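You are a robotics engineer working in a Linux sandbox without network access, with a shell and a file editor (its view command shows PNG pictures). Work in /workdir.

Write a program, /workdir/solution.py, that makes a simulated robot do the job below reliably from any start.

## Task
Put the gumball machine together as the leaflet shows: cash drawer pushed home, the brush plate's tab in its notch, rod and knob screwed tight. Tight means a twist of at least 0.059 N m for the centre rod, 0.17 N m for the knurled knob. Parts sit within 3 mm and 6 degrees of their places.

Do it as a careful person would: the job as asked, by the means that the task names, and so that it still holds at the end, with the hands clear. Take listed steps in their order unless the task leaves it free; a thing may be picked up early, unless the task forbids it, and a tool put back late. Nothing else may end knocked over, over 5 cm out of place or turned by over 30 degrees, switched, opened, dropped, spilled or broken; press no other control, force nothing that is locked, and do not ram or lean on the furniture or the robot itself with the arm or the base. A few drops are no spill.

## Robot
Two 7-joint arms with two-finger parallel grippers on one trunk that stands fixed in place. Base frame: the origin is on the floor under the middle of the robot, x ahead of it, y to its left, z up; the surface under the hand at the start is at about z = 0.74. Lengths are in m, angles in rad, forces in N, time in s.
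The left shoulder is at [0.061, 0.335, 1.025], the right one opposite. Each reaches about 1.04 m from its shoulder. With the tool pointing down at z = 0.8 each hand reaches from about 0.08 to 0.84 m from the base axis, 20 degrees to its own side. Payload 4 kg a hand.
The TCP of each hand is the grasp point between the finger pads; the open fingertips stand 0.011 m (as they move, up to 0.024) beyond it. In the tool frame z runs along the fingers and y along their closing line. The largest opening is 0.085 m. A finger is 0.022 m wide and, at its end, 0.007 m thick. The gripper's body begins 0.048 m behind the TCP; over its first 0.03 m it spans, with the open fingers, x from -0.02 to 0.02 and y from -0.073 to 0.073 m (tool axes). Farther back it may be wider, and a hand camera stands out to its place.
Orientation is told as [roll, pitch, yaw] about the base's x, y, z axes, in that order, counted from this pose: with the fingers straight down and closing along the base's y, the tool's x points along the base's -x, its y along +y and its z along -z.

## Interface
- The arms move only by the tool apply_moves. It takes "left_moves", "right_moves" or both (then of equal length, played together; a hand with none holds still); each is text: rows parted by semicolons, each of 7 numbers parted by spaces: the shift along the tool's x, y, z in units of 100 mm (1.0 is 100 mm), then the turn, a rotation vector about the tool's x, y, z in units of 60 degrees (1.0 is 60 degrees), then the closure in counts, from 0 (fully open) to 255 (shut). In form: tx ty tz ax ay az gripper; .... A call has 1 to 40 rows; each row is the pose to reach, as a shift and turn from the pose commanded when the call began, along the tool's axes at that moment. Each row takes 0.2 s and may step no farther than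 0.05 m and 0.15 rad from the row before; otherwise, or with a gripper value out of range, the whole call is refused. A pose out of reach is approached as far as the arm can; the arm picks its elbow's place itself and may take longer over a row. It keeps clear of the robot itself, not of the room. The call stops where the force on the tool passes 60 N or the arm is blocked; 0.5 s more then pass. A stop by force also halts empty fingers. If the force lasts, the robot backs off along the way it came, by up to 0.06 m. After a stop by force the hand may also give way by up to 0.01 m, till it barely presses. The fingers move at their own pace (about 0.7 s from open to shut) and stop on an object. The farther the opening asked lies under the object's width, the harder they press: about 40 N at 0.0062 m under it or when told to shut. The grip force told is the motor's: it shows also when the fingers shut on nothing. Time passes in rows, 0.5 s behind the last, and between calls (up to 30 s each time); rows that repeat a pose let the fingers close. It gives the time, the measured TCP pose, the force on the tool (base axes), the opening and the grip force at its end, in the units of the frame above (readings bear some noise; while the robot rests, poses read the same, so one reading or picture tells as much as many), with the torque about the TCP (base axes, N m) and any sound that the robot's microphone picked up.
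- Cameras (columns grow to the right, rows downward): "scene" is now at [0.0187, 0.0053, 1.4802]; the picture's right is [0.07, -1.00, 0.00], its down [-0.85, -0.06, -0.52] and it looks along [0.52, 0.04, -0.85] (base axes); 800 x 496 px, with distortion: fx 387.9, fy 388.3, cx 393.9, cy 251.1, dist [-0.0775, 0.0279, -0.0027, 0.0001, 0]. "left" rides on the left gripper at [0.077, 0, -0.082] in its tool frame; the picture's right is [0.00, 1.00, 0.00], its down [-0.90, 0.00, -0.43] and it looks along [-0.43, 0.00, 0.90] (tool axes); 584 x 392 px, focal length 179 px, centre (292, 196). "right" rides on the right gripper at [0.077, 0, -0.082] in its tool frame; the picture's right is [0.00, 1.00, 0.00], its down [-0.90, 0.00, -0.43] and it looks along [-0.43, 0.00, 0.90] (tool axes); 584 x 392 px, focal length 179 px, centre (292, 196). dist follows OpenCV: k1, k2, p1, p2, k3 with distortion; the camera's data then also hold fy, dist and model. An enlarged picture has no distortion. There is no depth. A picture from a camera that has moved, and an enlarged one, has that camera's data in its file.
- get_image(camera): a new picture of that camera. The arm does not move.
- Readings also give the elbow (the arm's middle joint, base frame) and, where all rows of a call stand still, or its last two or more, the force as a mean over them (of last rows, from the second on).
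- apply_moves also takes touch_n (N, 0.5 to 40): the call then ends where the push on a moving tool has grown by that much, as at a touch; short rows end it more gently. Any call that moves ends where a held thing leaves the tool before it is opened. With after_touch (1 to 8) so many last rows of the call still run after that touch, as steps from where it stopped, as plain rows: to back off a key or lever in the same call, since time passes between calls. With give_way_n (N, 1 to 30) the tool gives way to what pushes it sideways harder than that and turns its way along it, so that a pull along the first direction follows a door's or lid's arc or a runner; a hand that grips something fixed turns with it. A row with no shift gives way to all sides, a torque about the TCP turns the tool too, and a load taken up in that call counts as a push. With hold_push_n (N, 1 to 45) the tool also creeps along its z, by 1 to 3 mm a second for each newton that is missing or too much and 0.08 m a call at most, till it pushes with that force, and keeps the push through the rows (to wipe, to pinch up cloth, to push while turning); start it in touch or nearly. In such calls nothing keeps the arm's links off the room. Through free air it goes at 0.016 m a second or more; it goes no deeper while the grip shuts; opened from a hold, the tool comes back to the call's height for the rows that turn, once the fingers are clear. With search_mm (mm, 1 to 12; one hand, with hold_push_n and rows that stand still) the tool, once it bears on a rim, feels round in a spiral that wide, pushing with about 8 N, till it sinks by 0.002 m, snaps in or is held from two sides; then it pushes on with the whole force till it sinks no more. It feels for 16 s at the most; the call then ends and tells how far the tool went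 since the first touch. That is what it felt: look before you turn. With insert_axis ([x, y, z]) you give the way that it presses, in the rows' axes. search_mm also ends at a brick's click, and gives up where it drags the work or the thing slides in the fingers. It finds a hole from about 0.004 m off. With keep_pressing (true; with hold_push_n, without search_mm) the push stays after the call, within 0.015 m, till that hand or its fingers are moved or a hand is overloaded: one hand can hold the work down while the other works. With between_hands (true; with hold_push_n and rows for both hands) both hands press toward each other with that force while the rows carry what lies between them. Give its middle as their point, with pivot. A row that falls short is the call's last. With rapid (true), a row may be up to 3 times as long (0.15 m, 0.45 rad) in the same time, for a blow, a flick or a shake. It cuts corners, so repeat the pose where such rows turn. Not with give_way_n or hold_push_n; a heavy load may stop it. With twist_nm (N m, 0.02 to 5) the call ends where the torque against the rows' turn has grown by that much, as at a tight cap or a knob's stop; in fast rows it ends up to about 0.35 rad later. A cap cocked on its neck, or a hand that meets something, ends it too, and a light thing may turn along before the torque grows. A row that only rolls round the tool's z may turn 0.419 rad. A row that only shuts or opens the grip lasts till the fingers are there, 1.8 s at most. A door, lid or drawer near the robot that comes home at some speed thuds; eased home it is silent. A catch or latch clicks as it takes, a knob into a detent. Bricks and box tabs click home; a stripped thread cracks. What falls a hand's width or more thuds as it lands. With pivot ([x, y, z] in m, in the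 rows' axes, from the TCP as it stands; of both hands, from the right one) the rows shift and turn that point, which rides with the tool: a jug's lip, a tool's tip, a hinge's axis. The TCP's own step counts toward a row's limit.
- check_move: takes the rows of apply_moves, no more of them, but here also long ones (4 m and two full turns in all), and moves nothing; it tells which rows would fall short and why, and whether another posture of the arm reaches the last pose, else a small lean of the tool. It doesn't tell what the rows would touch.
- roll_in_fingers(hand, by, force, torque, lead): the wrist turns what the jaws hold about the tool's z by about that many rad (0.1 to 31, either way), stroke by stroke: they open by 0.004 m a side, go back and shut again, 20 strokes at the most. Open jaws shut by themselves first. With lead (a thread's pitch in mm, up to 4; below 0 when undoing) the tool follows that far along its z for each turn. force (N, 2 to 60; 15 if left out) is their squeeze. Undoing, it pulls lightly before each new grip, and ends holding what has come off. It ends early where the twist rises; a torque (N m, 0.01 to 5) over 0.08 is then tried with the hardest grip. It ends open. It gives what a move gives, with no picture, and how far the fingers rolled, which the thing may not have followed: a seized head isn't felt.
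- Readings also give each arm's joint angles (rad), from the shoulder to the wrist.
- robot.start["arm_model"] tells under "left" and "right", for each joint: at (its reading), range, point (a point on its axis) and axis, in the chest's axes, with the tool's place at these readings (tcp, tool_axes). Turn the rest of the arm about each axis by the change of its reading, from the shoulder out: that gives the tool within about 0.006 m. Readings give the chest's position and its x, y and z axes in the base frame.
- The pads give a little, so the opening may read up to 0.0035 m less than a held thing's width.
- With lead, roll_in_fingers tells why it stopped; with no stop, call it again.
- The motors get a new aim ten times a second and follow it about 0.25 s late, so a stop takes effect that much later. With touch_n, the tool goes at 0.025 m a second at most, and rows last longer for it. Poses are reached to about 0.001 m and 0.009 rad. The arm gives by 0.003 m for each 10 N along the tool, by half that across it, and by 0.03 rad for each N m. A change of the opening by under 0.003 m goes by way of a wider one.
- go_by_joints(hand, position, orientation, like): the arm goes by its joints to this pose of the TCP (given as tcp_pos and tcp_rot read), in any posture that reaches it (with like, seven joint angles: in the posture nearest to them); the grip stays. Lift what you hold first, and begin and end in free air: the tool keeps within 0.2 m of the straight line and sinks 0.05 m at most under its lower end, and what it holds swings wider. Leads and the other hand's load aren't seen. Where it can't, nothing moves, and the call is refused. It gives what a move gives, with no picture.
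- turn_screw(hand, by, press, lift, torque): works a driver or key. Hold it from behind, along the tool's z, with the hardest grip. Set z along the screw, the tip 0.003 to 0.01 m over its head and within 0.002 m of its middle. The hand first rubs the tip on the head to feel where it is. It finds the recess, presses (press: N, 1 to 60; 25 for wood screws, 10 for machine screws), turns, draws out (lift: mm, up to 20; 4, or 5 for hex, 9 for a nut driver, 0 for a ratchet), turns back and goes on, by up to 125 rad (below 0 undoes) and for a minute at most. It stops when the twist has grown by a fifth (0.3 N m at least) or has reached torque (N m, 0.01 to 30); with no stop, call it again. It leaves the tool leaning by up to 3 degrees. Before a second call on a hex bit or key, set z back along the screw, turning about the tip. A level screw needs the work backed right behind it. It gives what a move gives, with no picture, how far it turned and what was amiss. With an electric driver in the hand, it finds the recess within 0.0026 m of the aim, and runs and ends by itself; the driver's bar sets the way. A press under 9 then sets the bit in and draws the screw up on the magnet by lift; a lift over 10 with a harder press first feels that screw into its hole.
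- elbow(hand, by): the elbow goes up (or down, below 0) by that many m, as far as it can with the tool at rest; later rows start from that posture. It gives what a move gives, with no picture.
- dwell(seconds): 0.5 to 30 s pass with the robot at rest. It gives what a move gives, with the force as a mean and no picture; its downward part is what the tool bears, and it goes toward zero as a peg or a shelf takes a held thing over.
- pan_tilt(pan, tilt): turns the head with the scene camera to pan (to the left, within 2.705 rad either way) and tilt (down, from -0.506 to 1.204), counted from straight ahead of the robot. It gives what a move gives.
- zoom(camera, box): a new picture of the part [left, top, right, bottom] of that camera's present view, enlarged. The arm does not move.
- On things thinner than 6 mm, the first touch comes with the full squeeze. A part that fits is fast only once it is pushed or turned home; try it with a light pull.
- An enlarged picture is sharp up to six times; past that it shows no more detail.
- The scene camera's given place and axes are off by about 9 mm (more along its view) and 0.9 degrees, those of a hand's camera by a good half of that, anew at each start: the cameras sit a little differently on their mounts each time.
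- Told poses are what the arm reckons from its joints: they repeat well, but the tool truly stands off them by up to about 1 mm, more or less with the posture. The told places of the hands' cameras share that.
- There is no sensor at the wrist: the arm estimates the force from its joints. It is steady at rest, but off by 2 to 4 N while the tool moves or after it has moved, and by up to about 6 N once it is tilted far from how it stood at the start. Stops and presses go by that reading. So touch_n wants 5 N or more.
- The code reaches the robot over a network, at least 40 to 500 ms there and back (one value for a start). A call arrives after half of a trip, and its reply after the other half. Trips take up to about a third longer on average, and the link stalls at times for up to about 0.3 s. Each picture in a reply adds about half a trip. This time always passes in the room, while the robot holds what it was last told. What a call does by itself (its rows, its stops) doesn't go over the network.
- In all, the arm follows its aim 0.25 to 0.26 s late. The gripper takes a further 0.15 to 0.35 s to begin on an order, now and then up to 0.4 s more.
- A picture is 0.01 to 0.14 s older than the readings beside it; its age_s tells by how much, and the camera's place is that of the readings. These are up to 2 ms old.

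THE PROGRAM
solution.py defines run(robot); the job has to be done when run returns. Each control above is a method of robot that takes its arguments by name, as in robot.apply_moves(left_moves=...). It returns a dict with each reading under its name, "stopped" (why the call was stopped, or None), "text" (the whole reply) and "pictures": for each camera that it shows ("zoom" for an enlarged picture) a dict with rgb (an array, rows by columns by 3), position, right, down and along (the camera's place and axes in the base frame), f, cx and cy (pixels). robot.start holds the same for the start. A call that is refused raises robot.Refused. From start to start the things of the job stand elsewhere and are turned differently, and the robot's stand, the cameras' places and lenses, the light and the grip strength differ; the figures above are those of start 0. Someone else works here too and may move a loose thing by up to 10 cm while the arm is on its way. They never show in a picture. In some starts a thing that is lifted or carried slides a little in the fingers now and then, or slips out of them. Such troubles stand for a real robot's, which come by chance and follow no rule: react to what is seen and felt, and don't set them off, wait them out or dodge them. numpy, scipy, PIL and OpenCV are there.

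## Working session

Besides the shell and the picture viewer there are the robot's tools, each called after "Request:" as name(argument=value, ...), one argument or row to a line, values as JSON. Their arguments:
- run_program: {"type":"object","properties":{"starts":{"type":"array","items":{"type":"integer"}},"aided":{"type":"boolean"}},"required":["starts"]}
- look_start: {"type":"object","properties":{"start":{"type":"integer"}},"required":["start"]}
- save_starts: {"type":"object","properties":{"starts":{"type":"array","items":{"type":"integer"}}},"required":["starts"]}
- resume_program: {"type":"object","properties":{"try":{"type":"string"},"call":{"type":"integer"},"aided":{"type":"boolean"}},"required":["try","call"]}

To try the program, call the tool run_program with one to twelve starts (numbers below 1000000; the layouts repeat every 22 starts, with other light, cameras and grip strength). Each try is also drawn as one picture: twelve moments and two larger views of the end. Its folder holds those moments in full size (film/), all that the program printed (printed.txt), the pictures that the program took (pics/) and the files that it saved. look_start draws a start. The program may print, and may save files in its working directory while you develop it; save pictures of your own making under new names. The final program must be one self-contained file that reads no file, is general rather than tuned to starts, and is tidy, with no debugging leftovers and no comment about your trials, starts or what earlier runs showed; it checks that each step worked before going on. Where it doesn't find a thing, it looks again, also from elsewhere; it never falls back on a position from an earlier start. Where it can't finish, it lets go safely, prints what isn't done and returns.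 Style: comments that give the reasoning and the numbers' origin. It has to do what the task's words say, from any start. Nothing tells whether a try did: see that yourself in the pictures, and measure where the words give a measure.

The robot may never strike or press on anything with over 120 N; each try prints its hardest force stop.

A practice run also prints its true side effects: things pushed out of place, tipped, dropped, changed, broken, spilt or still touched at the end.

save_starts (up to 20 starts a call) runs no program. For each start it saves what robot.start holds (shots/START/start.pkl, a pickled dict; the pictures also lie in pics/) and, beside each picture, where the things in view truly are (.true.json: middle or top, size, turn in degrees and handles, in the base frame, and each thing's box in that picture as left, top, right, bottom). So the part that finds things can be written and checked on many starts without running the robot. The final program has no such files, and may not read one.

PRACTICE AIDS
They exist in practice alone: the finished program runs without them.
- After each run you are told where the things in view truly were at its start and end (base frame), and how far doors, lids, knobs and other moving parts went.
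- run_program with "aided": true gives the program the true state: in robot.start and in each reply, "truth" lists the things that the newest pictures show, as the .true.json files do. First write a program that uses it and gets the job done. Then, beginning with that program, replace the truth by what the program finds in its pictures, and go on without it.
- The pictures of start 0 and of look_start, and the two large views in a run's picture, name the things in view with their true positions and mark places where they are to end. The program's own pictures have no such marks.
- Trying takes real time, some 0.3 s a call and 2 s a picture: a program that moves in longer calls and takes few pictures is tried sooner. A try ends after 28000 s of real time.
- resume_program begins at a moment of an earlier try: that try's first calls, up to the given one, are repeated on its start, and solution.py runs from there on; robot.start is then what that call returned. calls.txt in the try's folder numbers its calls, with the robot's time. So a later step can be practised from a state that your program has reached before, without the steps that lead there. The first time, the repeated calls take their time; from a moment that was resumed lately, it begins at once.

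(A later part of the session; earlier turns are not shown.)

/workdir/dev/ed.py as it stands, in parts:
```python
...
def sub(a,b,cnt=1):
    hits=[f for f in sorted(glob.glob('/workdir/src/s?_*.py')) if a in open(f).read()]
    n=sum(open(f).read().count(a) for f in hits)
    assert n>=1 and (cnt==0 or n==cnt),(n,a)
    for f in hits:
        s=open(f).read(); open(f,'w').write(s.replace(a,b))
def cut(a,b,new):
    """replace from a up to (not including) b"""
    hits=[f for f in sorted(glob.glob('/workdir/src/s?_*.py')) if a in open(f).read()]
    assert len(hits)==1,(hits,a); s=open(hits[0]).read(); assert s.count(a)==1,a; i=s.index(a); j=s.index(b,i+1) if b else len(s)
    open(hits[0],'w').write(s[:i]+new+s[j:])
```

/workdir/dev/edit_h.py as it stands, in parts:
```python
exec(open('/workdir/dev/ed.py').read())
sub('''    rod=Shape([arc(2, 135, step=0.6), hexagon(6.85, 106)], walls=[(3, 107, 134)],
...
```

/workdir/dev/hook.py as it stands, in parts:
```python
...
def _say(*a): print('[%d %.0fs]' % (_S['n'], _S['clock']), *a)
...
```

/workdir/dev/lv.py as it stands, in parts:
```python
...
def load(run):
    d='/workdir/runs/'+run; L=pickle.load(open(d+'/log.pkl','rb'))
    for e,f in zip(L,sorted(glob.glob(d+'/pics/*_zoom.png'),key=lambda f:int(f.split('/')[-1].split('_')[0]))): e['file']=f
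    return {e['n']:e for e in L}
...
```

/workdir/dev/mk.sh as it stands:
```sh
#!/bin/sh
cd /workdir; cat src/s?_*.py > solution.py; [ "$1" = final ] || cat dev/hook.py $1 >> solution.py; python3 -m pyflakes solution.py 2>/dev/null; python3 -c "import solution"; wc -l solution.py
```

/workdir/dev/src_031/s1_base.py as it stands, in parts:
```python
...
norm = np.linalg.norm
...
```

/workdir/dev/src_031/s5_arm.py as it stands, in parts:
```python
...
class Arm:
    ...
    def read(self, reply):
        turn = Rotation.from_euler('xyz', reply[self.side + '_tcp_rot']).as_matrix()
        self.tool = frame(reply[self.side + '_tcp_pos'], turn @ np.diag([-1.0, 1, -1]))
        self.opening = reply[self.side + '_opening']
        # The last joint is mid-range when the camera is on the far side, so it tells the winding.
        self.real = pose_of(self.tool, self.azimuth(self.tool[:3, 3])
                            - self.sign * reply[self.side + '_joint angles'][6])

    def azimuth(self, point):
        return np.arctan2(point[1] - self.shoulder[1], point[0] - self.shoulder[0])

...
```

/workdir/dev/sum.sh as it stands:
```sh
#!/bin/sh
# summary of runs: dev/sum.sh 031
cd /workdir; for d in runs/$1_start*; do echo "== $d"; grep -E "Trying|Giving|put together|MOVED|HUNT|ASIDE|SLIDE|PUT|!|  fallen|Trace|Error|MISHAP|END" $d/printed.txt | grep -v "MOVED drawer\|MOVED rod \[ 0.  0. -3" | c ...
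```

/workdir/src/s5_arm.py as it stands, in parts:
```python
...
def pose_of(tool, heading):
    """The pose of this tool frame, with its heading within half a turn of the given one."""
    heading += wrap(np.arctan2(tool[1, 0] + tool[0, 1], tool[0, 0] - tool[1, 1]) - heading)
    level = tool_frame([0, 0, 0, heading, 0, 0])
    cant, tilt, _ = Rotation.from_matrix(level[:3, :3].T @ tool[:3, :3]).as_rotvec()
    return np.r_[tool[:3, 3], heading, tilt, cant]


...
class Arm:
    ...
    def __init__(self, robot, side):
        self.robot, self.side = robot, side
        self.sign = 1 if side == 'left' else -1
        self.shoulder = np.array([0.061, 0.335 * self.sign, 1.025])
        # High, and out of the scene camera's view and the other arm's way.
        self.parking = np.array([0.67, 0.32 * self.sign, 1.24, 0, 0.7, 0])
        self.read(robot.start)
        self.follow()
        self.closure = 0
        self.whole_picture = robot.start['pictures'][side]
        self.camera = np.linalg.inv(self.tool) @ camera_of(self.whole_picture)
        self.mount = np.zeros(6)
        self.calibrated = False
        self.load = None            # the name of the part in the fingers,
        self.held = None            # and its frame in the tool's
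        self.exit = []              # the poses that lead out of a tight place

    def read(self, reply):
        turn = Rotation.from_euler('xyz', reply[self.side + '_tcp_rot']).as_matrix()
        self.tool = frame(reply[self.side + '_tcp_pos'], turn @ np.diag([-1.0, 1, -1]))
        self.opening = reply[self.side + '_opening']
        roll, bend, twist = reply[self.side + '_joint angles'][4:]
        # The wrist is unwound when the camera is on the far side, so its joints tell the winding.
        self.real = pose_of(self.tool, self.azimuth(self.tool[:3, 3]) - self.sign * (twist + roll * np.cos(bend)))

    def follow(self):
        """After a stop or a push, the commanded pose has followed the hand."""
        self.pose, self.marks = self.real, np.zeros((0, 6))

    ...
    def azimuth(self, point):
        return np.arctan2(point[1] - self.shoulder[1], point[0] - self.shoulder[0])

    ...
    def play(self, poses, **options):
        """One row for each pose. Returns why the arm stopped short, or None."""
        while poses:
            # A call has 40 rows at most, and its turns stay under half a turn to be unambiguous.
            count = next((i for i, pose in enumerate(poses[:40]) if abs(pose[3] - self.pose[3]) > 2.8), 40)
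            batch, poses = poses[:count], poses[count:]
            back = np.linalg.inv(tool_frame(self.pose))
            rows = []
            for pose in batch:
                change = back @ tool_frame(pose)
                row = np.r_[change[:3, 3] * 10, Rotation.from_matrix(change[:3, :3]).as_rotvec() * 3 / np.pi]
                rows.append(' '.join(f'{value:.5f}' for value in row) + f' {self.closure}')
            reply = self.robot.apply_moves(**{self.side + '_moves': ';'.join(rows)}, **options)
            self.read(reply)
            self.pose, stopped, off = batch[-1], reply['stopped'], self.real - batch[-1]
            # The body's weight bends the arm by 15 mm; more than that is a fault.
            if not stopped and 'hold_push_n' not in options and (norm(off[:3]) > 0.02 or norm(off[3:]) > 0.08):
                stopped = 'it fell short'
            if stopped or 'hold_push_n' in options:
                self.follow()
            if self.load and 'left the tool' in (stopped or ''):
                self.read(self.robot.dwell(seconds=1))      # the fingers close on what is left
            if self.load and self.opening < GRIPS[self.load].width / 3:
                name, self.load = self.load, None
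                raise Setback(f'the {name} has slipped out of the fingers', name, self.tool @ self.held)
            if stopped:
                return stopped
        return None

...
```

```bash
cd /workdir; python3 - <<'E'
import pickle,numpy as np
np.set_printoptions(precision=3,suppress=True,linewidth=200)
S=pickle.load(open('/workdir/runs/036_start28/states.pkl','rb'))
for n in range(276,296):
    a,b=pickle.loads(S[n]); r=b[1]; print(n-1,r['pose'],r['real'],r['exit'])
E
sed -n 272,296p runs/036_start28/calls.txt
```

```text
275 [ 0.67 -0.32  1.24  0.    0.7   0.  ] [ 0.67  -0.32   1.24   0.002  0.698 -0.   ] []
276 [ 0.67 -0.32  1.24  0.    0.7   0.  ] [ 0.67  -0.319  1.24   0.002  0.698 -0.   ] []
277 [ 0.67 -0.32  1.24  0.    0.7   0.  ] [ 0.67  -0.319  1.24   0.002  0.698 -0.   ] []
278 [0.544 0.223 0.874 0.706 0.47  0.   ] [0.543 0.223 0.874 0.707 0.471 0.002] []
279 [0.543 0.223 0.874 0.707 0.471 0.002] [0.543 0.223 0.874 0.707 0.471 0.002] []
280 [0.543 0.223 0.874 0.707 0.471 0.002] [0.543 0.223 0.874 0.707 0.471 0.002] []
281 [0.547 0.226 0.865 0.708 0.47  0.   ] [0.547 0.227 0.865 0.705 0.471 0.002] [array([0.543, 0.223, 0.874, 0.708, 0.47 , 0.   ])]
282 [0.569 0.246 0.807 0.708 0.47  0.   ] [0.57  0.246 0.806 0.707 0.471 0.002] [array([0.543, 0.223, 0.874, 0.708, 0.47 , 0.   ])]
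283 [0.569 0.246 0.807 0.708 0.47  0.   ] [ 0.569  0.246  0.807  0.707  0.47  -0.006] [array([0.543, 0.223, 0.874, 0.708, 0.47 , 0.   ])]
284 [0.569 0.246 0.95  0.708 0.47  0.   ] [ 0.569  0.246  0.95   0.706  0.466 -0.005] []
285 [ 0.55   0.225  0.994  1.04   0.26  -0.005] [ 0.55   0.225  0.994  1.04   0.26  -0.005] []
286 [ 0.526  0.197  1.074  7.323  0.26  -0.005] [ 0.526  0.197  1.074  7.323  0.26  -0.005] []
287 [ 0.45   0.084  1.006  4.527  0.35  -0.006] [ 0.45   0.084  1.007  4.53   0.349 -0.003] []
288 [ 0.574  0.238  0.938 -4.55   0.44  -0.007] [ 0.574  0.238  0.938 -4.55   0.44  -0.007] []
289 [ 0.552  0.22   1.018 -4.55   0.44  -0.007] [ 0.552  0.219  1.019 -4.549  0.44  -0.004] []
290 [ 0.415  0.089  1.019  3.367  0.445 -0.013] [ 0.415  0.089  1.019  3.367  0.445 -0.013] []
291 [ 0.411  0.086  1.027  3.367  0.447 -0.013] [ 0.411  0.086  1.027  3.367  0.447 -0.013] []
292 [ 0.611  0.266  0.897 -5.365  0.473 -0.006] [ 0.611  0.266  0.897 -5.365  0.473 -0.006] []
293 [ 0.611  0.266  0.977 -5.365  0.473 -0.006] [ 0.61   0.266  0.977 -5.363  0.472 -0.005] []
294 [ 0.417  0.092  1.018  3.274  0.47  -0.006] [ 0.417  0.092  1.018  3.274  0.47  -0.006] []
272 858.9 s get_image
273 859.5 s get_image
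274 860.4 s zoom
275 873.6 s apply_moves
276 875.0 s dwell
277 875.4 s zoom
278 879.0 s apply_moves
279 883.5 s apply_moves
280 890.4 s apply_moves
281 891.8 s dwell
282 892.2 s zoom
283 893.8 s apply_moves
284 897.5 s apply_moves
285 899.7 s apply_moves
286 906.3 s apply_moves
287 910.0 s apply_moves
288 912.1 s apply_moves
289 919.2 s apply_moves
290 926.3 s apply_moves
291 928.4 s apply_moves
292 933.5 s apply_moves
293 934.6 s apply_moves
294 941.3 s apply_moves
295 943.1 s apply_moves
296 950.3 s apply_moves
```

View /workdir/runs/036_start28/film.png

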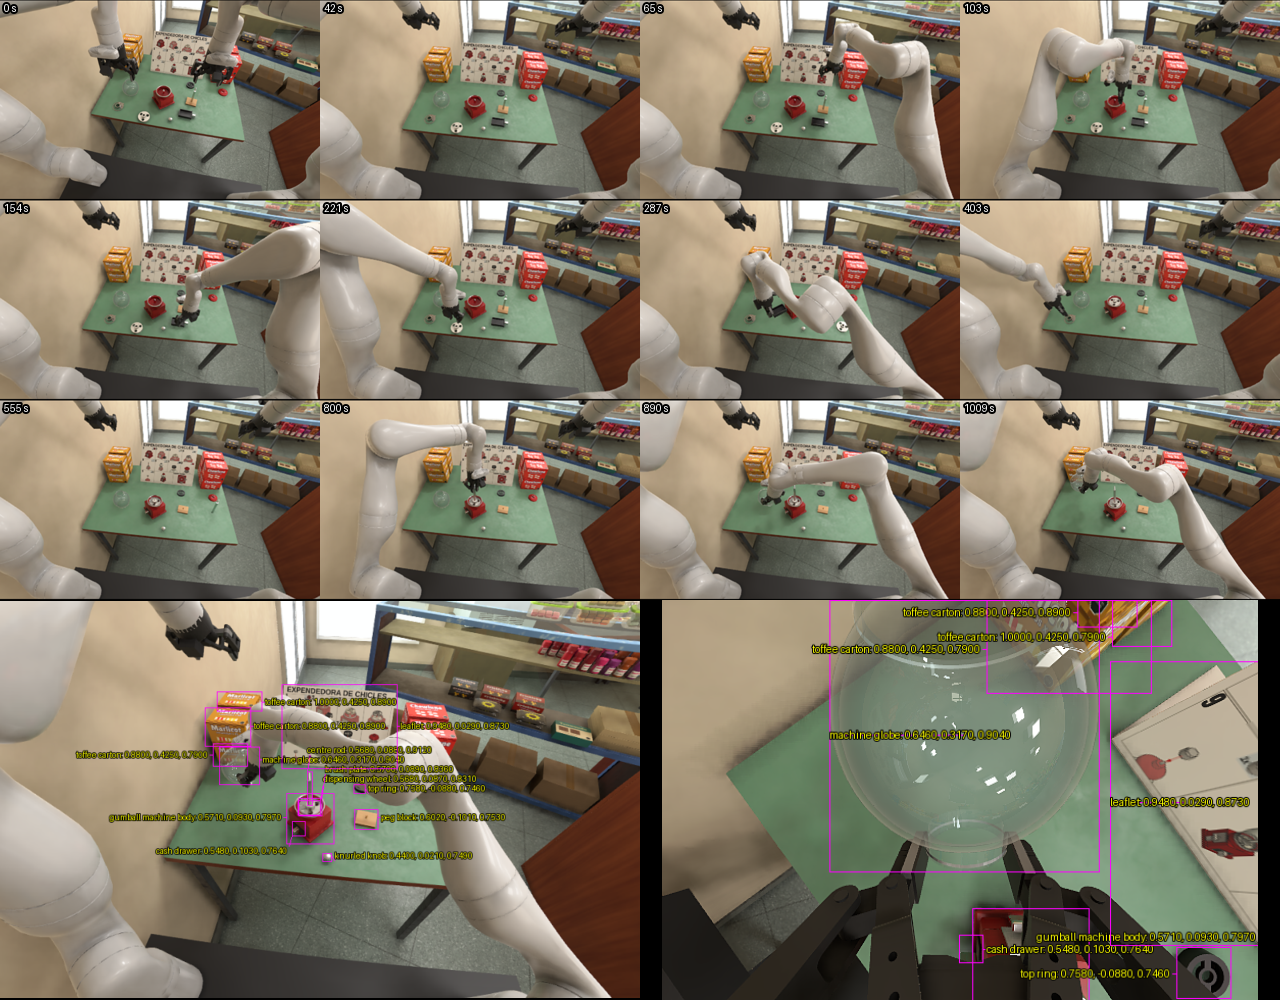

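```bash
cd /workdir; python3 - <<'E'
s=open('dev/hook.py').read()
s=s.replace("""            snd = [""","""            for sd in ('left', 'right'):
                j = np.array(rep.get(sd + '_joint angles', [0, 0, 0, 1, 0, 1, 0]))
                if (j[5] < .3 or abs(j[4]) > 2 or abs(j[6]) > 2.9 or j[5] > 1.98 or abs(j[2]) > 1.5) and norm(j - _S.get(sd, 0)) > .2: _say('  JOINTS', sd, np.round(j, 2).tolist()); _S[sd] = j
            snd = [""")
open('dev/hook.py','w').write(s)
E
sed -i 's/|END"/|JOINTS|END"/' dev/sum.sh
cat > dev/x6.py <<'E'
@_dev
def run(robot):
    print(robot.start['left_joint angles'],robot.start['right_joint angles'])
E
sh dev/mk.sh dev/x6.py
```

```text
2272 solution.py
```

Request:
resume_program(
  try="031_start28",
  call=271,
  aided=true,
)

```text
start 28: the program ran to its end; ended at 859 s after 0 calls; force stops 0; side effects: none; picture: runs/037_start28/film.png
truly, at the start (base frame, m): gumball machine body middle [0.587, 0.094, 0.797], turned 130.0 degrees; cash drawer middle [0.495, -0.078, 0.752], turned -94.0 degrees; dispensing wheel middle [0.43, 0.186, 0.753], turned -152.0 degrees; brush plate middle [0.478, 0.374, 0.747], turned 45.0 degrees; machine globe middle [0.615, 0.326, 0.796], turned 77.0 degrees; top ring middle [0.758, -0.088, 0.746], turned 52.0 degrees; machine lid middle [0.736, -0.326, 0.753], turned -155.0 degrees; centre rod middle [0.603, -0.101, 0.819], turned -98.0 degrees; knurled knob middle [0.44, 0.021, 0.749], turned -173.0 degrees; peg block middle [0.603, -0.101, 0.753], turned -98.0 degrees
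truly, at the end (base frame, m): gumball machine body middle [0.587, 0.094, 0.797], turned 130.0 degrees; cash drawer middle [0.567, 0.108, 0.764], turned 130.0 degrees; dispensing wheel middle [0.582, 0.09, 0.831], turned -155.0 degrees; brush plate middle [0.585, 0.092, 0.836], turned 130.0 degrees; machine globe middle [0.619, 0.288, 0.797], turned 132.0 degrees; top ring middle [0.758, -0.088, 0.746], turned 52.0 degrees; machine lid middle [0.736, -0.326, 0.753], turned -155.0 degrees; centre rod middle [0.582, 0.09, 0.912], turned 128.0 degrees; knurled knob middle [0.44, 0.021, 0.749], turned -173.0 degrees; gumball refill carton middle [0.88, -0.315, 0.89], turned -91.0 degrees; toffee carton middle [0.88, 0.425, 0.89], turned -93.0 degrees
[0.606, 0.279, 0.853, 1.222, -0.36, 1.044, 0.223] [-0.621, 0.396, -1.068, 1.169, -2.548, -1.105, 2.766]
[0 0s] END real 1s cpu 0s
```

```bash
cd /workdir; python3 - <<'E'
exec(open('/workdir/dev/ed.py').read())
sub('''        self.read(robot.start)
        self.follow()
''','''        # The last joint is mid-range when the camera is on the far side, so it tells the winding.
        start = robot.start[side + '_tcp_pos']
        self.pose = np.r_[start, self.azimuth(start) - self.sign * robot.start[side + '_joint angles'][6], 0, 0]
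        self.read(robot.start)
        self.follow()
''')
cut('''        roll, bend, twist = reply''','''
    def follow(self):''','''        self.real = pose_of(self.tool, self.pose[3])
''')
sub('''            self.pose, stopped, off = batch[-1], reply['stopped'], self.real - batch[-1]
''','''            self.pose, stopped, off = batch[-1], reply['stopped'], self.real - batch[-1]
''')
s=open('dev/hook.py').read()
s=s.replace("or abs(j[2]) > 1.5)","or abs(j[2]) > 1.2)").replace("np.round(j, 2).tolist())","np.round(j, 2).tolist(), 'elbow', rep[sd + '_elbow'])")
open('dev/hook.py','w').write(s)
E
sed -n '/^class Arm/,/def azimuth/p' src/s5_arm.py; sh dev/mk.sh dev/x5.py
```

```text
class Arm:
    """One arm, its hand and the hand's camera."""

    def __init__(self, robot, side):
        self.robot, self.side = robot, side
        self.sign = 1 if side == 'left' else -1
        self.shoulder = np.array([0.061, 0.335 * self.sign, 1.025])
        # High, and out of the scene camera's view and the other arm's way.
        self.parking = np.array([0.67, 0.32 * self.sign, 1.24, 0, 0.7, 0])
        # The last joint is mid-range when the camera is on the far side, so it tells the winding.
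        start = robot.start[side + '_tcp_pos']
        self.pose = np.r_[start, self.azimuth(start) - self.sign * robot.start[side + '_joint angles'][6], 0, 0]
        self.read(robot.start)
        self.follow()
        self.closure = 0
        self.whole_picture = robot.start['pictures'][side]
        self.camera = np.linalg.inv(self.tool) @ camera_of(self.whole_picture)
        self.mount = np.zeros(6)
        self.calibrated = False
        self.load = None            # the name of the part in the fingers,
        self.held = None            # and its frame in the tool's
        self.exit = []              # the poses that lead out of a tight place

    def read(self, reply):
        turn = Rotation.from_euler('xyz', reply[self.side + '_tcp_rot']).as_matrix()
        self.tool = frame(reply[self.side + '_tcp_pos'], turn @ np.diag([-1.0, 1, -1]))
        self.opening = reply[self.side + '_opening']
        self.real = pose_of(self.tool, self.pose[3])

    def follow(self):
        """After a stop or a push, the commanded pose has followed the hand."""
        self.pose, self.marks = self.real, np.zeros((0, 6))

    def reckon(self):
        """Rows count from the commanded pose, which is not told. After a stop it is known only from
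        one reading, and 5 mrad there are 3 mm after a long way. So the poses since then are fitted
        to their readings at rest, each as six marks round the TCP."""
        marks = 0.13 * np.r_[np.eye(3), -np.eye(3)]     # here 3 mrad weigh as much as 0.4 mm
        self.marks = np.r_[self.marks, np.c_[put(tool_frame(self.pose), marks), put(self.tool, marks)]]
        middle = self.marks.mean(axis=0)
        aimed, reached = np.hsplit(self.marks - middle, 2)
        turn = Rotation.align_vectors(reached, aimed)[0].as_matrix()
        change = frame(middle[3:] - turn @ middle[:3], turn)
        self.marks[:, :3] = put(change, self.marks[:, :3])
        self.pose = pose_of(change @ tool_frame(self.pose), self.pose[3])

    def parked(self):
        return norm(self.pose - self.parking) < 0.02

    def azimuth(self, point):
2300 solution.py
```

Request:
run_program(
  starts=[28,30,31,33],
  aided=true,
)

```text
start 28: the program ran to its end; ended at 1170 s after 346 calls; force stops 0; side effects: none; picture: runs/038_start28/film.png
truly, at the start (base frame, m): gumball machine body middle [0.587, 0.094, 0.797], turned 130.0 degrees; cash drawer middle [0.495, -0.078, 0.752], turned -94.0 degrees; dispensing wheel middle [0.43, 0.186, 0.753], turned -152.0 degrees; brush plate middle [0.478, 0.374, 0.747], turned 45.0 degrees; machine globe middle [0.615, 0.326, 0.796], turned 77.0 degrees; top ring middle [0.758, -0.088, 0.746], turned 52.0 degrees; machine lid middle [0.736, -0.326, 0.753], turned -155.0 degrees; centre rod middle [0.603, -0.101, 0.819], turned -98.0 degrees; knurled knob middle [0.44, 0.021, 0.749], turned -173.0 degrees; peg block middle [0.603, -0.101, 0.753], turned -98.0 degrees
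truly, at the end (base frame, m): gumball machine body middle [0.587, 0.094, 0.797], turned 130.0 degrees; cash drawer middle [0.567, 0.108, 0.764], turned 130.0 degrees; dispensing wheel middle [0.583, 0.09, 0.831], turned -155.0 degrees; brush plate middle [0.584, 0.091, 0.836], turned 130.0 degrees; machine globe middle [0.593, 0.27, 0.793], turned 175.0 degrees; top ring middle [0.758, -0.088, 0.746], turned 52.0 degrees; machine lid middle [0.736, -0.326, 0.753], turned -155.0 degrees; centre rod middle [0.582, 0.09, 0.912], turned 127.0 degrees; knurled knob middle [0.44, 0.021, 0.749], turned -173.0 degrees; gumball refill carton middle [0.88, -0.315, 0.89], turned -91.0 degrees; toffee carton middle [0.88, 0.425, 0.89], turned -93.0 degrees
 [593. 270. 793.] 124
[305 995s] ASIDE globe
Trying again: no hand can take the globe to a free place.
[305 995s] DOUBT globe 
[310 1016s]   measure_fallen globe m 0.56/1.00 lean 123.8 err [ 14.8  43.6 125.5] tt124
[310 1016s]   fallen globe mid [591.8 269.4 793.1] lean 123.8 true [593. 270. 793.] 124
[310 1016s] ASIDE globe
Trying again: no hand can take the globe to a free place.
[310 1016s] DOUBT globe 
[315 1038s]   measure_fallen globe m 0.59/1.00 lean 123.8 err [ 14.8  43.5 125.5] tt124
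[315 1038s]   fallen globe mid [592.  269.3 793.1] lean 123.8 true [593. 270. 793.] 124
[315 1038s] ASIDE globe
Trying again: no hand can take the globe to a free place.
[315 1038s] DOUBT globe 
[320 1059s]   measure_fallen globe m 0.59/1.00 lean 123.8 err [ 14.7  43.5 125.5] tt124
[320 1059s]   fallen globe mid [591.6 269.4 793.1] lean 123.8 true [593. 270. 793.] 124
[320 1059s] ASIDE globe
Trying again: no hand can take the globe to a free place.
[320 1059s] DOUBT globe 
[325 1082s]   measure_fallen globe m 0.58/1.00 lean 123.8 err [ 15.   43.7 125.5] tt124
[325 1082s]   fallen globe mid [592.1 269.5 793.1] lean 123.8 true [593. 270. 793.] 124
[325 1082s] ASIDE globe
Trying again: no hand can take the globe to a free place.
[325 1082s] DOUBT globe 
[330 1104s]   measure_fallen globe m 0.60/1.00 lean 123.8 err [ 14.9  43.4 125.5] tt124
[330 1104s]   fallen globe mid [591.9 269.3 793.1] lean 123.8 true [593. 270. 793.] 124
[330 1104s] ASIDE globe
Trying again: no hand can take the globe to a free place.
[330 1104s] DOUBT globe 
[335 1125s]   measure_fallen globe m 0.58/1.00 lean 123.8 err [ 14.7  43.7 125.5] tt124
[335 1125s]   fallen globe mid [591.7 269.5 793.1] lean 123.8 true [593. 270. 793.] 124
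[335 1125s] ASIDE globe
Trying again: no hand can take the globe to a free place.
[335 1125s] DOUBT globe 
[340 1146s]   measure_fallen globe m 0.59/1.00 lean 123.8 err [ 14.9  43.8 125.5] tt124
[340 1146s]   fallen globe mid [591.9 269.7 793.1] lean 123.8 true [593. 270. 793.] 124
[340 1146s] ASIDE globe
Trying again: no hand can take the globe to a free place.
[340 1146s] DOUBT globe 
[345 1164s]   measure_fallen globe m 0.60/1.00 lean 123.8 err [ 14.9  43.6 125.5] tt124
[345 1164s]   fallen globe mid [591.9 269.5 793.1] lean 123.8 true [593. 270. 793.] 124
[345 1164s] ASIDE globe
Trying again: no hand can take the globe to a free place.
[345 1164s] DOUBT globe 
Giving up: too many steps have failed. Not done: globe, ring, lid, knob.
[346 1170s] END real 1032s cpu 178s

start 30: the program ran to its end; ended at 655 s after 278 calls; force stops 0; side effects: none; picture: runs/038_start30/film.png
truly, at the start (base frame, m): gumball machine body middle [0.693, 0.282, 0.797], turned 167.0 degrees; cash drawer middle [0.647, -0.041, 0.752], turned 2.0 degrees; dispensing wheel middle [0.538, 0.194, 0.753], turned -18.0 degrees; brush plate middle [0.549, 0.39, 0.747], turned 161.0 degrees; machine globe middle [0.672, 0.505, 0.796], turned -2.0 degrees; top ring middle [0.72, 0.152, 0.746], turned 66.0 degrees; machine lid middle [0.585, -0.202, 0.753], turned 85.0 degrees; centre rod middle [0.661, 0.047, 0.819], turned -103.0 degrees; knurled knob middle [0.51, 0.07, 0.749], turned -94.0 degrees; peg block middle [0.661, 0.047, 0.753], turned -103.0 degrees
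truly, at the end (base frame, m): gumball machine body middle [0.693, 0.282, 0.797], turned 167.0 degrees; cash drawer middle [0.668, 0.281, 0.764], turned 167.0 degrees; dispensing wheel middle [0.692, 0.277, 0.831], turned -7.0 degrees; brush plate middle [0.693, 0.279, 0.836], turned 167.0 degrees; machine globe middle [0.672, 0.505, 0.796], turned -2.0 degrees; top ring middle [0.72, 0.152, 0.746], turned 66.0 degrees; machine lid middle [0.585, -0.202, 0.753], turned 85.0 degrees; centre rod middle [0.59, 0.002, 0.746], turned -25.0 degrees; knurled knob middle [0.51, 0.07, 0.749], turned -94.0 degrees; gumball refill carton middle [0.93, -0.215, 0.89], turned -91.0 degrees
r [-28.9 -60.1   9.1] y29.5 tt90
[237 531s]   fallen rod mid [590.1   2.8 746.1] lean 90.0 true [590.   2. 746.] 90
[237 531s] ASIDE rod
Trying again: no hand can take the rod to a free place.
[237 531s] DOUBT rod 
[242 546s]   measure_fallen rod m 0.63/1.00 lean 90.0 err [-28.4 -60.2   9.1] y-29.9 tt90
[242 546s]   fallen rod mid [590.    3.  746.1] lean 90.0 true [590.   2. 746.] 90
[242 546s] ASIDE rod
Trying again: no hand can take the rod to a free place.
[242 546s] DOUBT rod 
[247 560s]   measure_fallen rod m 0.65/1.00 lean 90.0 err [-28.9 -60.4   9.1] y-29.9 tt90
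[247 560s]   fallen rod mid [589.6   2.8 746.1] lean 90.0 true [590.   2. 746.] 90
[247 560s] ASIDE rod
Trying again: no hand can take the rod to a free place.
[247 560s] DOUBT rod 
[252 575s]   measure_fallen rod m 0.65/1.00 lean 90.0 err [-28.6 -60.4   9.1] y30.0 tt90
[252 575s]   fallen rod mid [589.9   2.8 746.1] lean 90.0 true [590.   2. 746.] 90
[252 575s] ASIDE rod
Trying again: no hand can take the rod to a free place.
[252 575s] DOUBT rod 
[257 590s]   measure_fallen rod m 0.64/1.00 lean 90.0 err [-28.4 -60.1   9.1] y-30.0 tt90
[257 590s]   fallen rod mid [590.1   3.1 746.1] lean 90.0 true [590.   2. 746.] 90
[257 590s] ASIDE rod
Trying again: no hand can take the rod to a free place.
[257 590s] DOUBT rod 
[262 604s]   measure_fallen rod m 0.63/1.00 lean 90.0 err [-28.4 -60.4   9.1] y-29.9 tt90
[262 604s]   fallen rod mid [590.    2.8 746.1] lean 90.0 true [590.   2. 746.] 90
[262 604s] ASIDE rod
Trying again: no hand can take the rod to a free place.
[262 604s] DOUBT rod 
[267 619s]   measure_fallen rod m 0.64/1.00 lean 90.0 err [-28.6 -60.4   9.1] y-29.9 tt90
[267 619s]   fallen rod mid [589.9   2.8 746.1] lean 90.0 true [590.   2. 746.] 90
[267 619s] ASIDE rod
Trying again: no hand can take the rod to a free place.
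[267 619s] DOUBT rod 
[272 634s]   measure_fallen rod m 0.64/1.00 lean 90.0 err [-28.3 -60.2   9.1] y-30.0 tt90
[272 634s]   fallen rod mid [590.2   3.  746.1] lean 90.0 true [590.   2. 746.] 90
[272 634s] ASIDE rod
Trying again: no hand can take the rod to a free place.
[272 634s] DOUBT rod 
[277 648s]   measure_fallen rod m 0.64/1.00 lean 90.0 err [-28.7 -60.3   9.1] y30.0 tt90
[277 648s]   fallen rod mid [589.9   2.9 746.1] lean 90.0 true [590.   2. 746.] 90
[277 648s] ASIDE rod
Trying again: no hand can take the rod to a free place.
[277 648s] DOUBT rod 
Giving up: too many steps have failed. Not done: rod, globe, ring, lid, knob.
[278 655s] END real 535s cpu 71s

start 31: the program ran to its end; ended at 1204 s after 473 calls; force stops 0; side effects: none; picture: runs/038_start31/film.png
truly, at the start (base frame, m): gumball machine body middle [0.518, 0.087, 0.797], turned -110.0 degrees; cash drawer middle [0.565, -0.241, 0.752], turned 133.0 degrees; dispensing wheel middle [0.531, 0.247, 0.753], turned 89.0 degrees; brush plate middle [0.465, 0.35, 0.747], turned 92.0 degrees; machine globe middle [0.692, 0.16, 0.796], turned 96.0 degrees; top ring middle [0.711, -0.026, 0.746], turned 88.0 degrees; machine lid middle [0.704, -0.266, 0.753], turned 155.0 degrees; centre rod middle [0.59, -0.058, 0.819], turned -120.0 degrees; knurled knob middle [0.753, -0.134, 0.749], turned -145.0 degrees; peg block middle [0.59, -0.058, 0.753], turned -120.0 degrees
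truly, at the end (base frame, m): gumball machine body middle [0.518, 0.087, 0.797], turned -110.0 degrees; cash drawer middle [0.515, 0.062, 0.764], turned -111.0 degrees; dispensing wheel middle [0.524, 0.085, 0.831], turned 71.0 degrees; brush plate middle [0.52, 0.086, 0.836], turned -111.0 degrees; machine globe middle [0.67, 0.269, 0.795], turned 110.0 degrees; top ring middle [0.711, -0.026, 0.746], turned 88.0 degrees; machine lid middle [0.704, -0.266, 0.753], turned 155.0 degrees; centre rod middle [0.523, 0.085, 0.912], turned -49.0 degrees; knurled knob middle [0.753, -0.134, 0.749], turned -145.0 degrees; gumball refill carton middle [0.88, -0.315, 0.89], turned -91.0 degrees; toffee carton middle [0.88, 0.425, 0.89], turned -93.0 degrees
038s]   inspected globe False 
[394 1038s]   inspected globe False 
Trying again: the globe is not to be found.
[400 1050s] DOUBT globe 
[405 1066s]   measure_fallen globe m 0.34/1.00 lean 91.1 err [46.3 29.4 90.6] tt109
[405 1066s]   fallen globe None true [670. 269. 795.] 109
[405 1066s]   inspected globe False 
[405 1066s]   inspected globe False 
[405 1066s]   inspected globe False 
[405 1066s] HUNT globe
[405 1066s]   inspected globe False 
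[411 1074s]   measure_fallen globe m 0.38/1.00 lean 91.1 err [47.2 29.  90.6] tt109
[411 1074s]   fallen globe None true [670. 269. 795.] 109
[411 1074s]   inspected globe False 
[423 1096s]   measure_fallen globe m 0.17/1.00 lean 91.1 err [173.5  30.1  90.6] tt109
[423 1096s]   fallen globe None true [670. 269. 795.] 109
[423 1096s]   inspected globe False 
[426 1100s]   measure_fallen globe m 0.16/1.00 lean 91.1 err [138.  108.2  90.6] tt109
[426 1100s]   fallen globe None true [670. 269. 795.] 109
[426 1100s]   inspected globe False 
[432 1114s]   measure_fallen globe m 0.18/1.00 lean 91.1 err [ 83.6 143.4  90.6] tt109
[432 1114s]   fallen globe None true [670. 269. 795.] 109
[432 1114s]   inspected globe False 
[435 1117s]   measure_fallen globe m 0.22/1.00 lean 91.1 err [ 79.3 146.1  90.6] tt109
[435 1117s]   fallen globe None true [670. 269. 795.] 109
[435 1117s]   inspected globe False 
[438 1123s]   measure_fallen globe m 0.08/1.00 lean 91.1 err [  71.7 -162.9   90.6] tt109
[438 1123s]   fallen globe None true [670. 269. 795.] 109
[438 1123s]   inspected globe False 
[442 1136s]   JOINTS left [1.1, 0.46, 1.3, 2.15, -0.07, 0.56, -0.91] elbow [0.1559, 0.1652, 1.4001]
[451 1157s]   measure_fallen globe m 0.22/1.00 lean 91.1 err [ 195.7 -497.5   90.6] tt109
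[451 1157s]   fallen globe None true [670. 269. 795.] 109
[451 1157s]   inspected globe False 
[460 1176s]   measure_fallen globe m 0.18/0.68 lean 123.8 err [ 146.5 -568.7  116.5] tt109
[460 1176s]   fallen globe None true [670. 269. 795.] 109
[460 1176s]   inspected globe False 
[463 1182s]   measure_fallen globe m 0.32/1.00 lean 91.1 err [ 301.8 -381.3   90.6] tt109
[463 1182s]   fallen globe None true [670. 269. 795.] 109
[463 1182s]   inspected globe False 
[466 1186s]   measure_fallen globe m 0.20/0.66 lean 123.8 err [ 148.  -557.4  116.5] tt109
[466 1186s]   fallen globe None true [670. 269. 795.] 109
[466 1186s]   inspected globe False 
Giving up: the globe is nowhere on the table. Not done: globe, ring, lid, knob.
[473 1204s] END real 1122s cpu 161s

start 33: the program ran to its end; ended at 1300 s after 407 calls; force stops 0; side effects: none; picture: runs/038_start33/film.png
truly, at the start (base frame, m): gumball machine body middle [0.542, -0.026, 0.797], turned -60.0 degrees; cash drawer middle [0.452, -0.32, 0.752], turned -49.0 degrees; dispensing wheel middle [0.738, 0.061, 0.753], turned 34.0 degrees; brush plate middle [0.588, 0.174, 0.747], turned 143.0 degrees; machine globe middle [0.612, 0.398, 0.796], turned 68.0 degrees; top ring middle [0.446, -0.18, 0.746], turned 168.0 degrees; machine lid middle [0.626, -0.314, 0.753], turned -159.0 degrees; centre rod middle [0.688, -0.123, 0.819], turned -82.0 degrees; knurled knob middle [0.705, -0.053, 0.749], turned -176.0 degrees; peg block middle [0.688, -0.123, 0.753], turned -82.0 degrees; gumball refill carton middle [0.88, -0.315, 0.89], turned -91.0 degrees
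truly, at the end (base frame, m): gumball machine body middle [0.503, -0.026, 0.797], turned -60.0 degrees; cash drawer middle [0.52, -0.044, 0.764], turned -60.0 degrees; dispensing wheel middle [0.508, -0.023, 0.831], turned 51.0 degrees; brush plate middle [0.506, -0.025, 0.836], turned -60.0 degrees; machine globe middle [0.508, -0.023, 0.89], turned 94.0 degrees; top ring middle [0.508, -0.023, 0.944], turned -178.0 degrees; machine lid middle [0.508, -0.023, 0.958], turned -125.0 degrees; centre rod middle [0.508, -0.023, 0.912], turned 50.0 degrees; knurled knob middle [0.508, -0.023, 0.98], turned 41.0 degrees; gumball refill carton middle [0.88, -0.315, 0.89], turned -91.0 degrees; toffee carton middle [0.88, 0.425, 0.89], turned -93.0 degrees
[324 934s]   look_in_hand globe m 0.56/0.72 lean 0.3 err [ 0.5 -0.3  0. ] tt0
[324 934s]   held: grip point at [ 0.2 -0.1 14.7] lean 0.3
[326 936s]   sight body m 0.63/1.00 lean 0.0 err [0.1 0.2 0. ] y-0.4 tt0
[329 946s]   lowered short -0.1 off [ 0.6 -0.1] F [ 0.  -0.2  1.3]
[333 950s]   sits_right globe m 0.78/1.00 lean 0.0 err [-0.5  0.2  0. ] tt0
[338 962s]   measure knob m 0.64/1.00 lean 0.0 err [ 0.1 -0.4  0. ] tt0
[338 962s] GRASP ring left h -0.93 t 0.00 cost 0.00
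[342 969s]   grasp ring m 0.85/1.00 lean 0.0 err [ 0.1 -0.5  0. ] tt0
[345 976s]   opening 59.7
[349 984s]   look_in_hand ring m 0.64/0.71 lean 0.1 err [0.4 0.2 0.3] tt0
[349 984s]   look_in_hand ring m 0.65/0.71 lean 0.1 err [0.3 0.3 0.3] tt0
[349 984s]   held: grip point at [ 0.2  0.  13.7] lean 0.1
[351 986s]   sight rod m 0.70/0.93 lean 0.0 err [-0.3 -0.1  0. ] y0.3 tt0
[354 992s]   lowered short 0.1 off [-0.1  0.2] F [ 1.4 -0.4  1.5]
[356 996s]   lowered short 0.4 off [0.6 0.1] F [1.8 0.1 4. ]
[360 1000s]   sits_right ring m 0.69/1.00 lean 0.0 err [ 0.1  0.1 -0.5] tt0
[362 1006s] GRASP lid right h 0.04 t 0.00 cost 0.00
[366 1014s]   grasp lid m 0.86/1.00 lean 0.0 err [-0.6  0.7  0. ] tt0
[369 1020s]   opening 20.4
[373 1027s]   look_in_hand lid m 0.80/0.74 lean 0.1 err [-0.1 -0.3  0.4] tt0
[373 1027s]   look_in_hand lid m 0.83/0.75 lean 0.1 err [ 0.  -0.2  0.4] tt0
[373 1027s]   held: grip point at [ 0.7 -0.  20. ] lean 0.1
[375 1029s]   sight rod m 0.73/1.00 lean 0.0 err [-0.7 -0.1  0. ] y0.3 tt0
[377 1036s]   lowered short -0.2 off [0.3 0.3] F [-0.6  1.3  4.8]
[381 1040s]   sits_right lid m 0.80/1.00 lean 0.0 err [-0.6  0.   0. ] tt0
[383 1045s] GRASP knob right h 1.61 t 0.00 cost 0.14
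[387 1053s]   grasp knob m 0.69/1.00 lean 0.0 err [-0.2  0.3  0. ] tt0
[390 1060s]   opening 24.8
[391 1061s] NO MISHAP POSSIBLE knob
[394 1071s]   look_in_hand knob m 0.54/0.59 lean 0.0 err [-0.3  0.2 -0.4] tt1
[394 1071s]   look_in_hand knob m 0.55/0.59 lean 0.0 err [-0.4 -0.  -0.4] tt1
[394 1071s]   held: grip point at [-0.9  0.1 19.6] lean 0.0
[396 1073s]   sight lid m 0.81/1.00 lean 0.0 err [-0.5 -0.   0. ] tt0
[398 1076s]   lowered short -0.6 off [0.2 0.1] F [-1.5 -0.4  3.2]
[399 1137s]   rolled (13.998, False) z 263.0
[400 1200s]   rolled (13.998, False) z 260.6
[401 1278s]   rolled (10.088, True) z 260.8
[402 1291s]   rolled (0.035, True) z 260.9
[406 1295s]   sits_right knob m 0.66/1.00 lean 0.0 err [-0.3 -0.3  0. ] tt0
The gumball machine is put together.
[407 1300s] END real 1420s cpu 81s
```

```bash
cd /workdir; for s in 28 30 31 33; do echo == $s; grep -E "JOINTS|MISHAP|GRASP (rod|globe)|Trying|fallen [rg]" runs/038_start$s/printed.txt | cut -c1-150 | uniq -f2 | head -24; done
```

```text
== 28
[175 446s] GRASP rod right h 0.90 t 0.15 cost 0.31
[187 474s] FORCED MISHAP rod
Trying again: forced.
[197 498s]   measure_fallen rod m 0.64/1.00 lean 90.0 err [ 26.6 -61.9   6.1] y-12.2 tt90
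[197 498s]   fallen rod mid [ 572.4 -233.1  746.1] lean 90.0 true [ 573. -233.  746.] 90
[197 498s] GRASP rod right h 1.99 t -0.45 cost 2.11
[207 536s]   JOINTS right [1.38, 1.38, 1.51, 1.96, -1.03, 0.54, -0.48] elbow [0.149, 0.0749, 1.097]
[208 538s]   JOINTS right [1.32, 1.7, 1.7, 1.64, -0.78, 1.0, -1.06] elbow [0.1772, 0.0702, 0.965]
[214 549s]   JOINTS right [1.39, 1.7, 1.72, 1.52, -0.7, 1.19, -1.2] elbow [0.1469, 0.077, 0.9621]
[215 554s]   JOINTS right [0.82, 0.4, 1.32, 1.23, -0.67, 1.14, 0.41] elbow [0.1841, -0.212, 1.4098]
[219 565s]   measure_fallen rod m 0.59/1.00 lean 0.0 err [-0.4  0.8  0. ] y0.5 tt0
[219 565s]   fallen rod mid [ 599.6 -300.2  807.5] lean 0.0 true [ 600. -301.  807.] 0
[219 565s] GRASP rod right h 0.41 t 0.15 cost 0.31
[238 608s] GRASP rod left h -0.44 t 0.00 cost 0.00
[256 824s] GRASP globe left h -0.02 t 0.00 cost 0.00
[268 851s] FORCED MISHAP globe
Trying again: forced.
[275 876s]   measure_fallen globe m 0.41/1.00 lean 123.8 err [  1.6 -32.4 114.5] tt73
[275 876s]   fallen globe mid [610.2 334.6 793.1] lean 123.8 true [608. 320. 800.] 73
Trying again: no hand can take the globe to a free place.
[280 898s]   measure_fallen globe m 0.44/1.00 lean 91.1 err [15.5 53.5 88.6] tt73
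[280 898s]   fallen globe mid [607.2 319.4 797.5] lean 91.1 true [608. 320. 800.] 73
[280 898s] GRASP globe right h 1.28 t 0.47 cost 2.17
Trying again: the fingers shut to 45 mm at the globe.
== 30
[169 358s] GRASP rod left h -0.22 t 0.00 cost 0.00
[181 383s] FORCED MISHAP rod
Trying again: forced.
[191 403s]   measure_fallen rod m 0.59/1.00 lean 90.0 err [-16.3 -64.4   9.1] y-29.5 tt90
[191 403s]   fallen rod mid [685.5 -91.7 746.1] lean 90.0 true [686. -93. 746.] 90
[191 403s] GRASP rod left h -1.81 t 0.65 cost 1.95
[212 458s]   measure_fallen rod m 0.64/1.00 lean 90.0 err [-28.3 -60.3   9.1] y-29.8 tt90
[212 458s]   fallen rod mid [590.    2.9 746.1] lean 90.0 true [590.   2. 746.] 90
Trying again: no hand can take the rod to a free place.
[217 472s]   measure_fallen rod m 0.65/1.00 lean 90.0 err [-28.6 -60.3   9.1] y-30.0 tt90
[217 472s]   fallen rod mid [589.9   2.9 746.1] lean 90.0 true [590.   2. 746.] 90
Trying again: no hand can take the rod to a free place.
[222 487s]   measure_fallen rod m 0.63/1.00 lean 90.0 err [-28.5 -60.5   9.1] y-30.0 tt90
[222 487s]   fallen rod mid [590.    2.7 746.1] lean 90.0 true [590.   2. 746.] 90
Trying again: no hand can take the rod to a free place.
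[227 501s]   measure_fallen rod m 0.65/1.00 lean 90.0 err [-28.9 -60.3   9.1] y30.0 tt90
[227 501s]   fallen rod mid [589.6   2.9 746.1] lean 90.0 true [590.   2. 746.] 90
Trying again: no hand can take the rod to a free place.
[232 516s]   measure_fallen rod m 0.64/1.00 lean 90.0 err [-28.6 -60.7   9.1] y-29.9 tt90
[232 516s]   fallen rod mid [589.8   2.5 746.1] lean 90.0 true [590.   2. 746.] 90
Trying again: no hand can take the rod to a free place.
[237 531s]   measure_fallen rod m 0.68/1.00 lean 90.0 err [-28.9 -60.1   9.1] y29.5 tt90
[237 531s]   fallen rod mid [590.1   2.8 746.1] lean 90.0 true [590.   2. 746.] 90
Trying again: no hand can take the rod to a free place.
== 31
[159 342s] GRASP rod right h 0.53 t 0.00 cost 0.00
[171 366s] FORCED MISHAP rod
Trying again: forced.
[181 384s]   measure_fallen rod m 0.59/1.00 lean 90.0 err [ 40.2 -52.6   6.1] y-25.6 tt90
[181 384s]   fallen rod mid [ 551.1 -209.3  746.1] lean 90.0 true [ 551. -211.  746.] 90
[181 384s] GRASP rod right h -0.93 t 0.45 cost 1.81
[203 442s]   measure_fallen rod m 0.19/0.13 lean 0.0 err [ 72.6 -12.2   0. ] y14.0 tt0
[203 442s]   fallen rod None true [ 598. -255.  807.] 0
[206 445s]   measure_fallen rod m 0.70/1.00 lean 0.0 err [-0.4 -0.9  0. ] y-1.0 tt0
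[206 445s]   fallen rod mid [ 597.6 -255.9  807.5] lean 0.0 true [ 598. -255.  807.] 0
[206 445s] GRASP rod right h 0.35 t 0.00 cost 0.00
[225 482s] GRASP rod left h -0.50 t 0.00 cost 0.00
[243 698s] GRASP globe left h -0.27 t 0.00 cost 0.00
[255 724s] FORCED MISHAP globe
Trying again: forced.
[262 739s]   measure_fallen globe m 0.59/1.00 lean 91.1 err [32.4 45.2 79.6] tt91
[262 739s]   fallen globe mid [658.6 232.9 797.5] lean 91.1 true [660. 233. 796.] 91
[262 739s] GRASP globe left h 0.93 t 0.02 cost 0.62
Trying again: the globe is no longer where it was.
[271 760s]   measure_fallen globe m 0.60/1.00 lean 91.1 err [32.7 45.5 79.6] tt91
[271 760s]   fallen globe mid [659.1 233.1 797.5] lean 91.1 true [660. 233. 796.] 91
[271 760s] GRASP globe left h 0.93 t 0.02 cost 0.62
Trying again: the globe is no longer where it was.
[280 781s]   measure_fallen globe m 0.59/1.00 lean 91.1 err [32.2 45.6 79.6] tt91
== 33
Trying again: the plate is no longer where it was.
[185 424s] GRASP rod right h 0.14 t 0.00 cost 0.00
[194 444s]   JOINTS right [-0.16, 1.62, -1.5, 0.85, 0.52, 1.15, 1.42] elbow [0.4741, -0.4072, 1.0088]
[197 450s] FORCED MISHAP rod
Trying again: forced.
[207 472s]   measure_fallen rod m 0.70/1.00 lean 90.0 err [-14.9  65.5   9.1] y29.8 tt90
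[207 472s]   fallen rod mid [637.   71.7 746.1] lean 90.0 true [637.  72. 746.] 90
[207 472s] GRASP rod right h -1.35 t -0.45 cost 2.01
[228 531s]   measure_fallen rod m 0.50/1.00 lean 90.0 err [ 205.7 -389.2    6.1] y-24.9 tt0
[228 531s]   fallen rod None true [620. 140. 807.] 0
[231 538s]   measure_fallen rod m 0.31/0.55 lean 0.0 err [-179.3 -207.3    0. ] y-26.2 tt0
[231 538s]   fallen rod None true [620. 140. 807.] 0
[234 544s]   measure_fallen rod m 0.04/1.00 lean 0.0 err [ 108.9 -427.1    0. ] y5.2 tt0
[234 544s]   fallen rod None true [620. 140. 807.] 0
[237 550s]   measure_fallen rod m 0.63/1.00 lean 0.0 err [-0.6  0.7  0. ] y0.6 tt0
[237 550s]   fallen rod mid [619.4 140.7 807.5] lean 0.0 true [620. 140. 807.] 0
[237 550s] GRASP rod left h -0.01 t 0.00 cost 0.01
[256 588s] GRASP rod left h -0.68 t 0.00 cost 0.00
[273 796s] GRASP globe left h 0.11 t 0.00 cost 0.00
[285 821s] FORCED MISHAP globe
Trying again: forced.
[292 846s]   measure_fallen globe m 0.52/1.00 lean 91.1 err [17.8 53.4 79.6] tt91
[292 846s]   fallen globe mid [609.  327.1 797.5] lean 91.1 true [610. 327. 796.] 91
[292 846s] GRASP globe left h -1.91 t -0.67 cost 1.83
```

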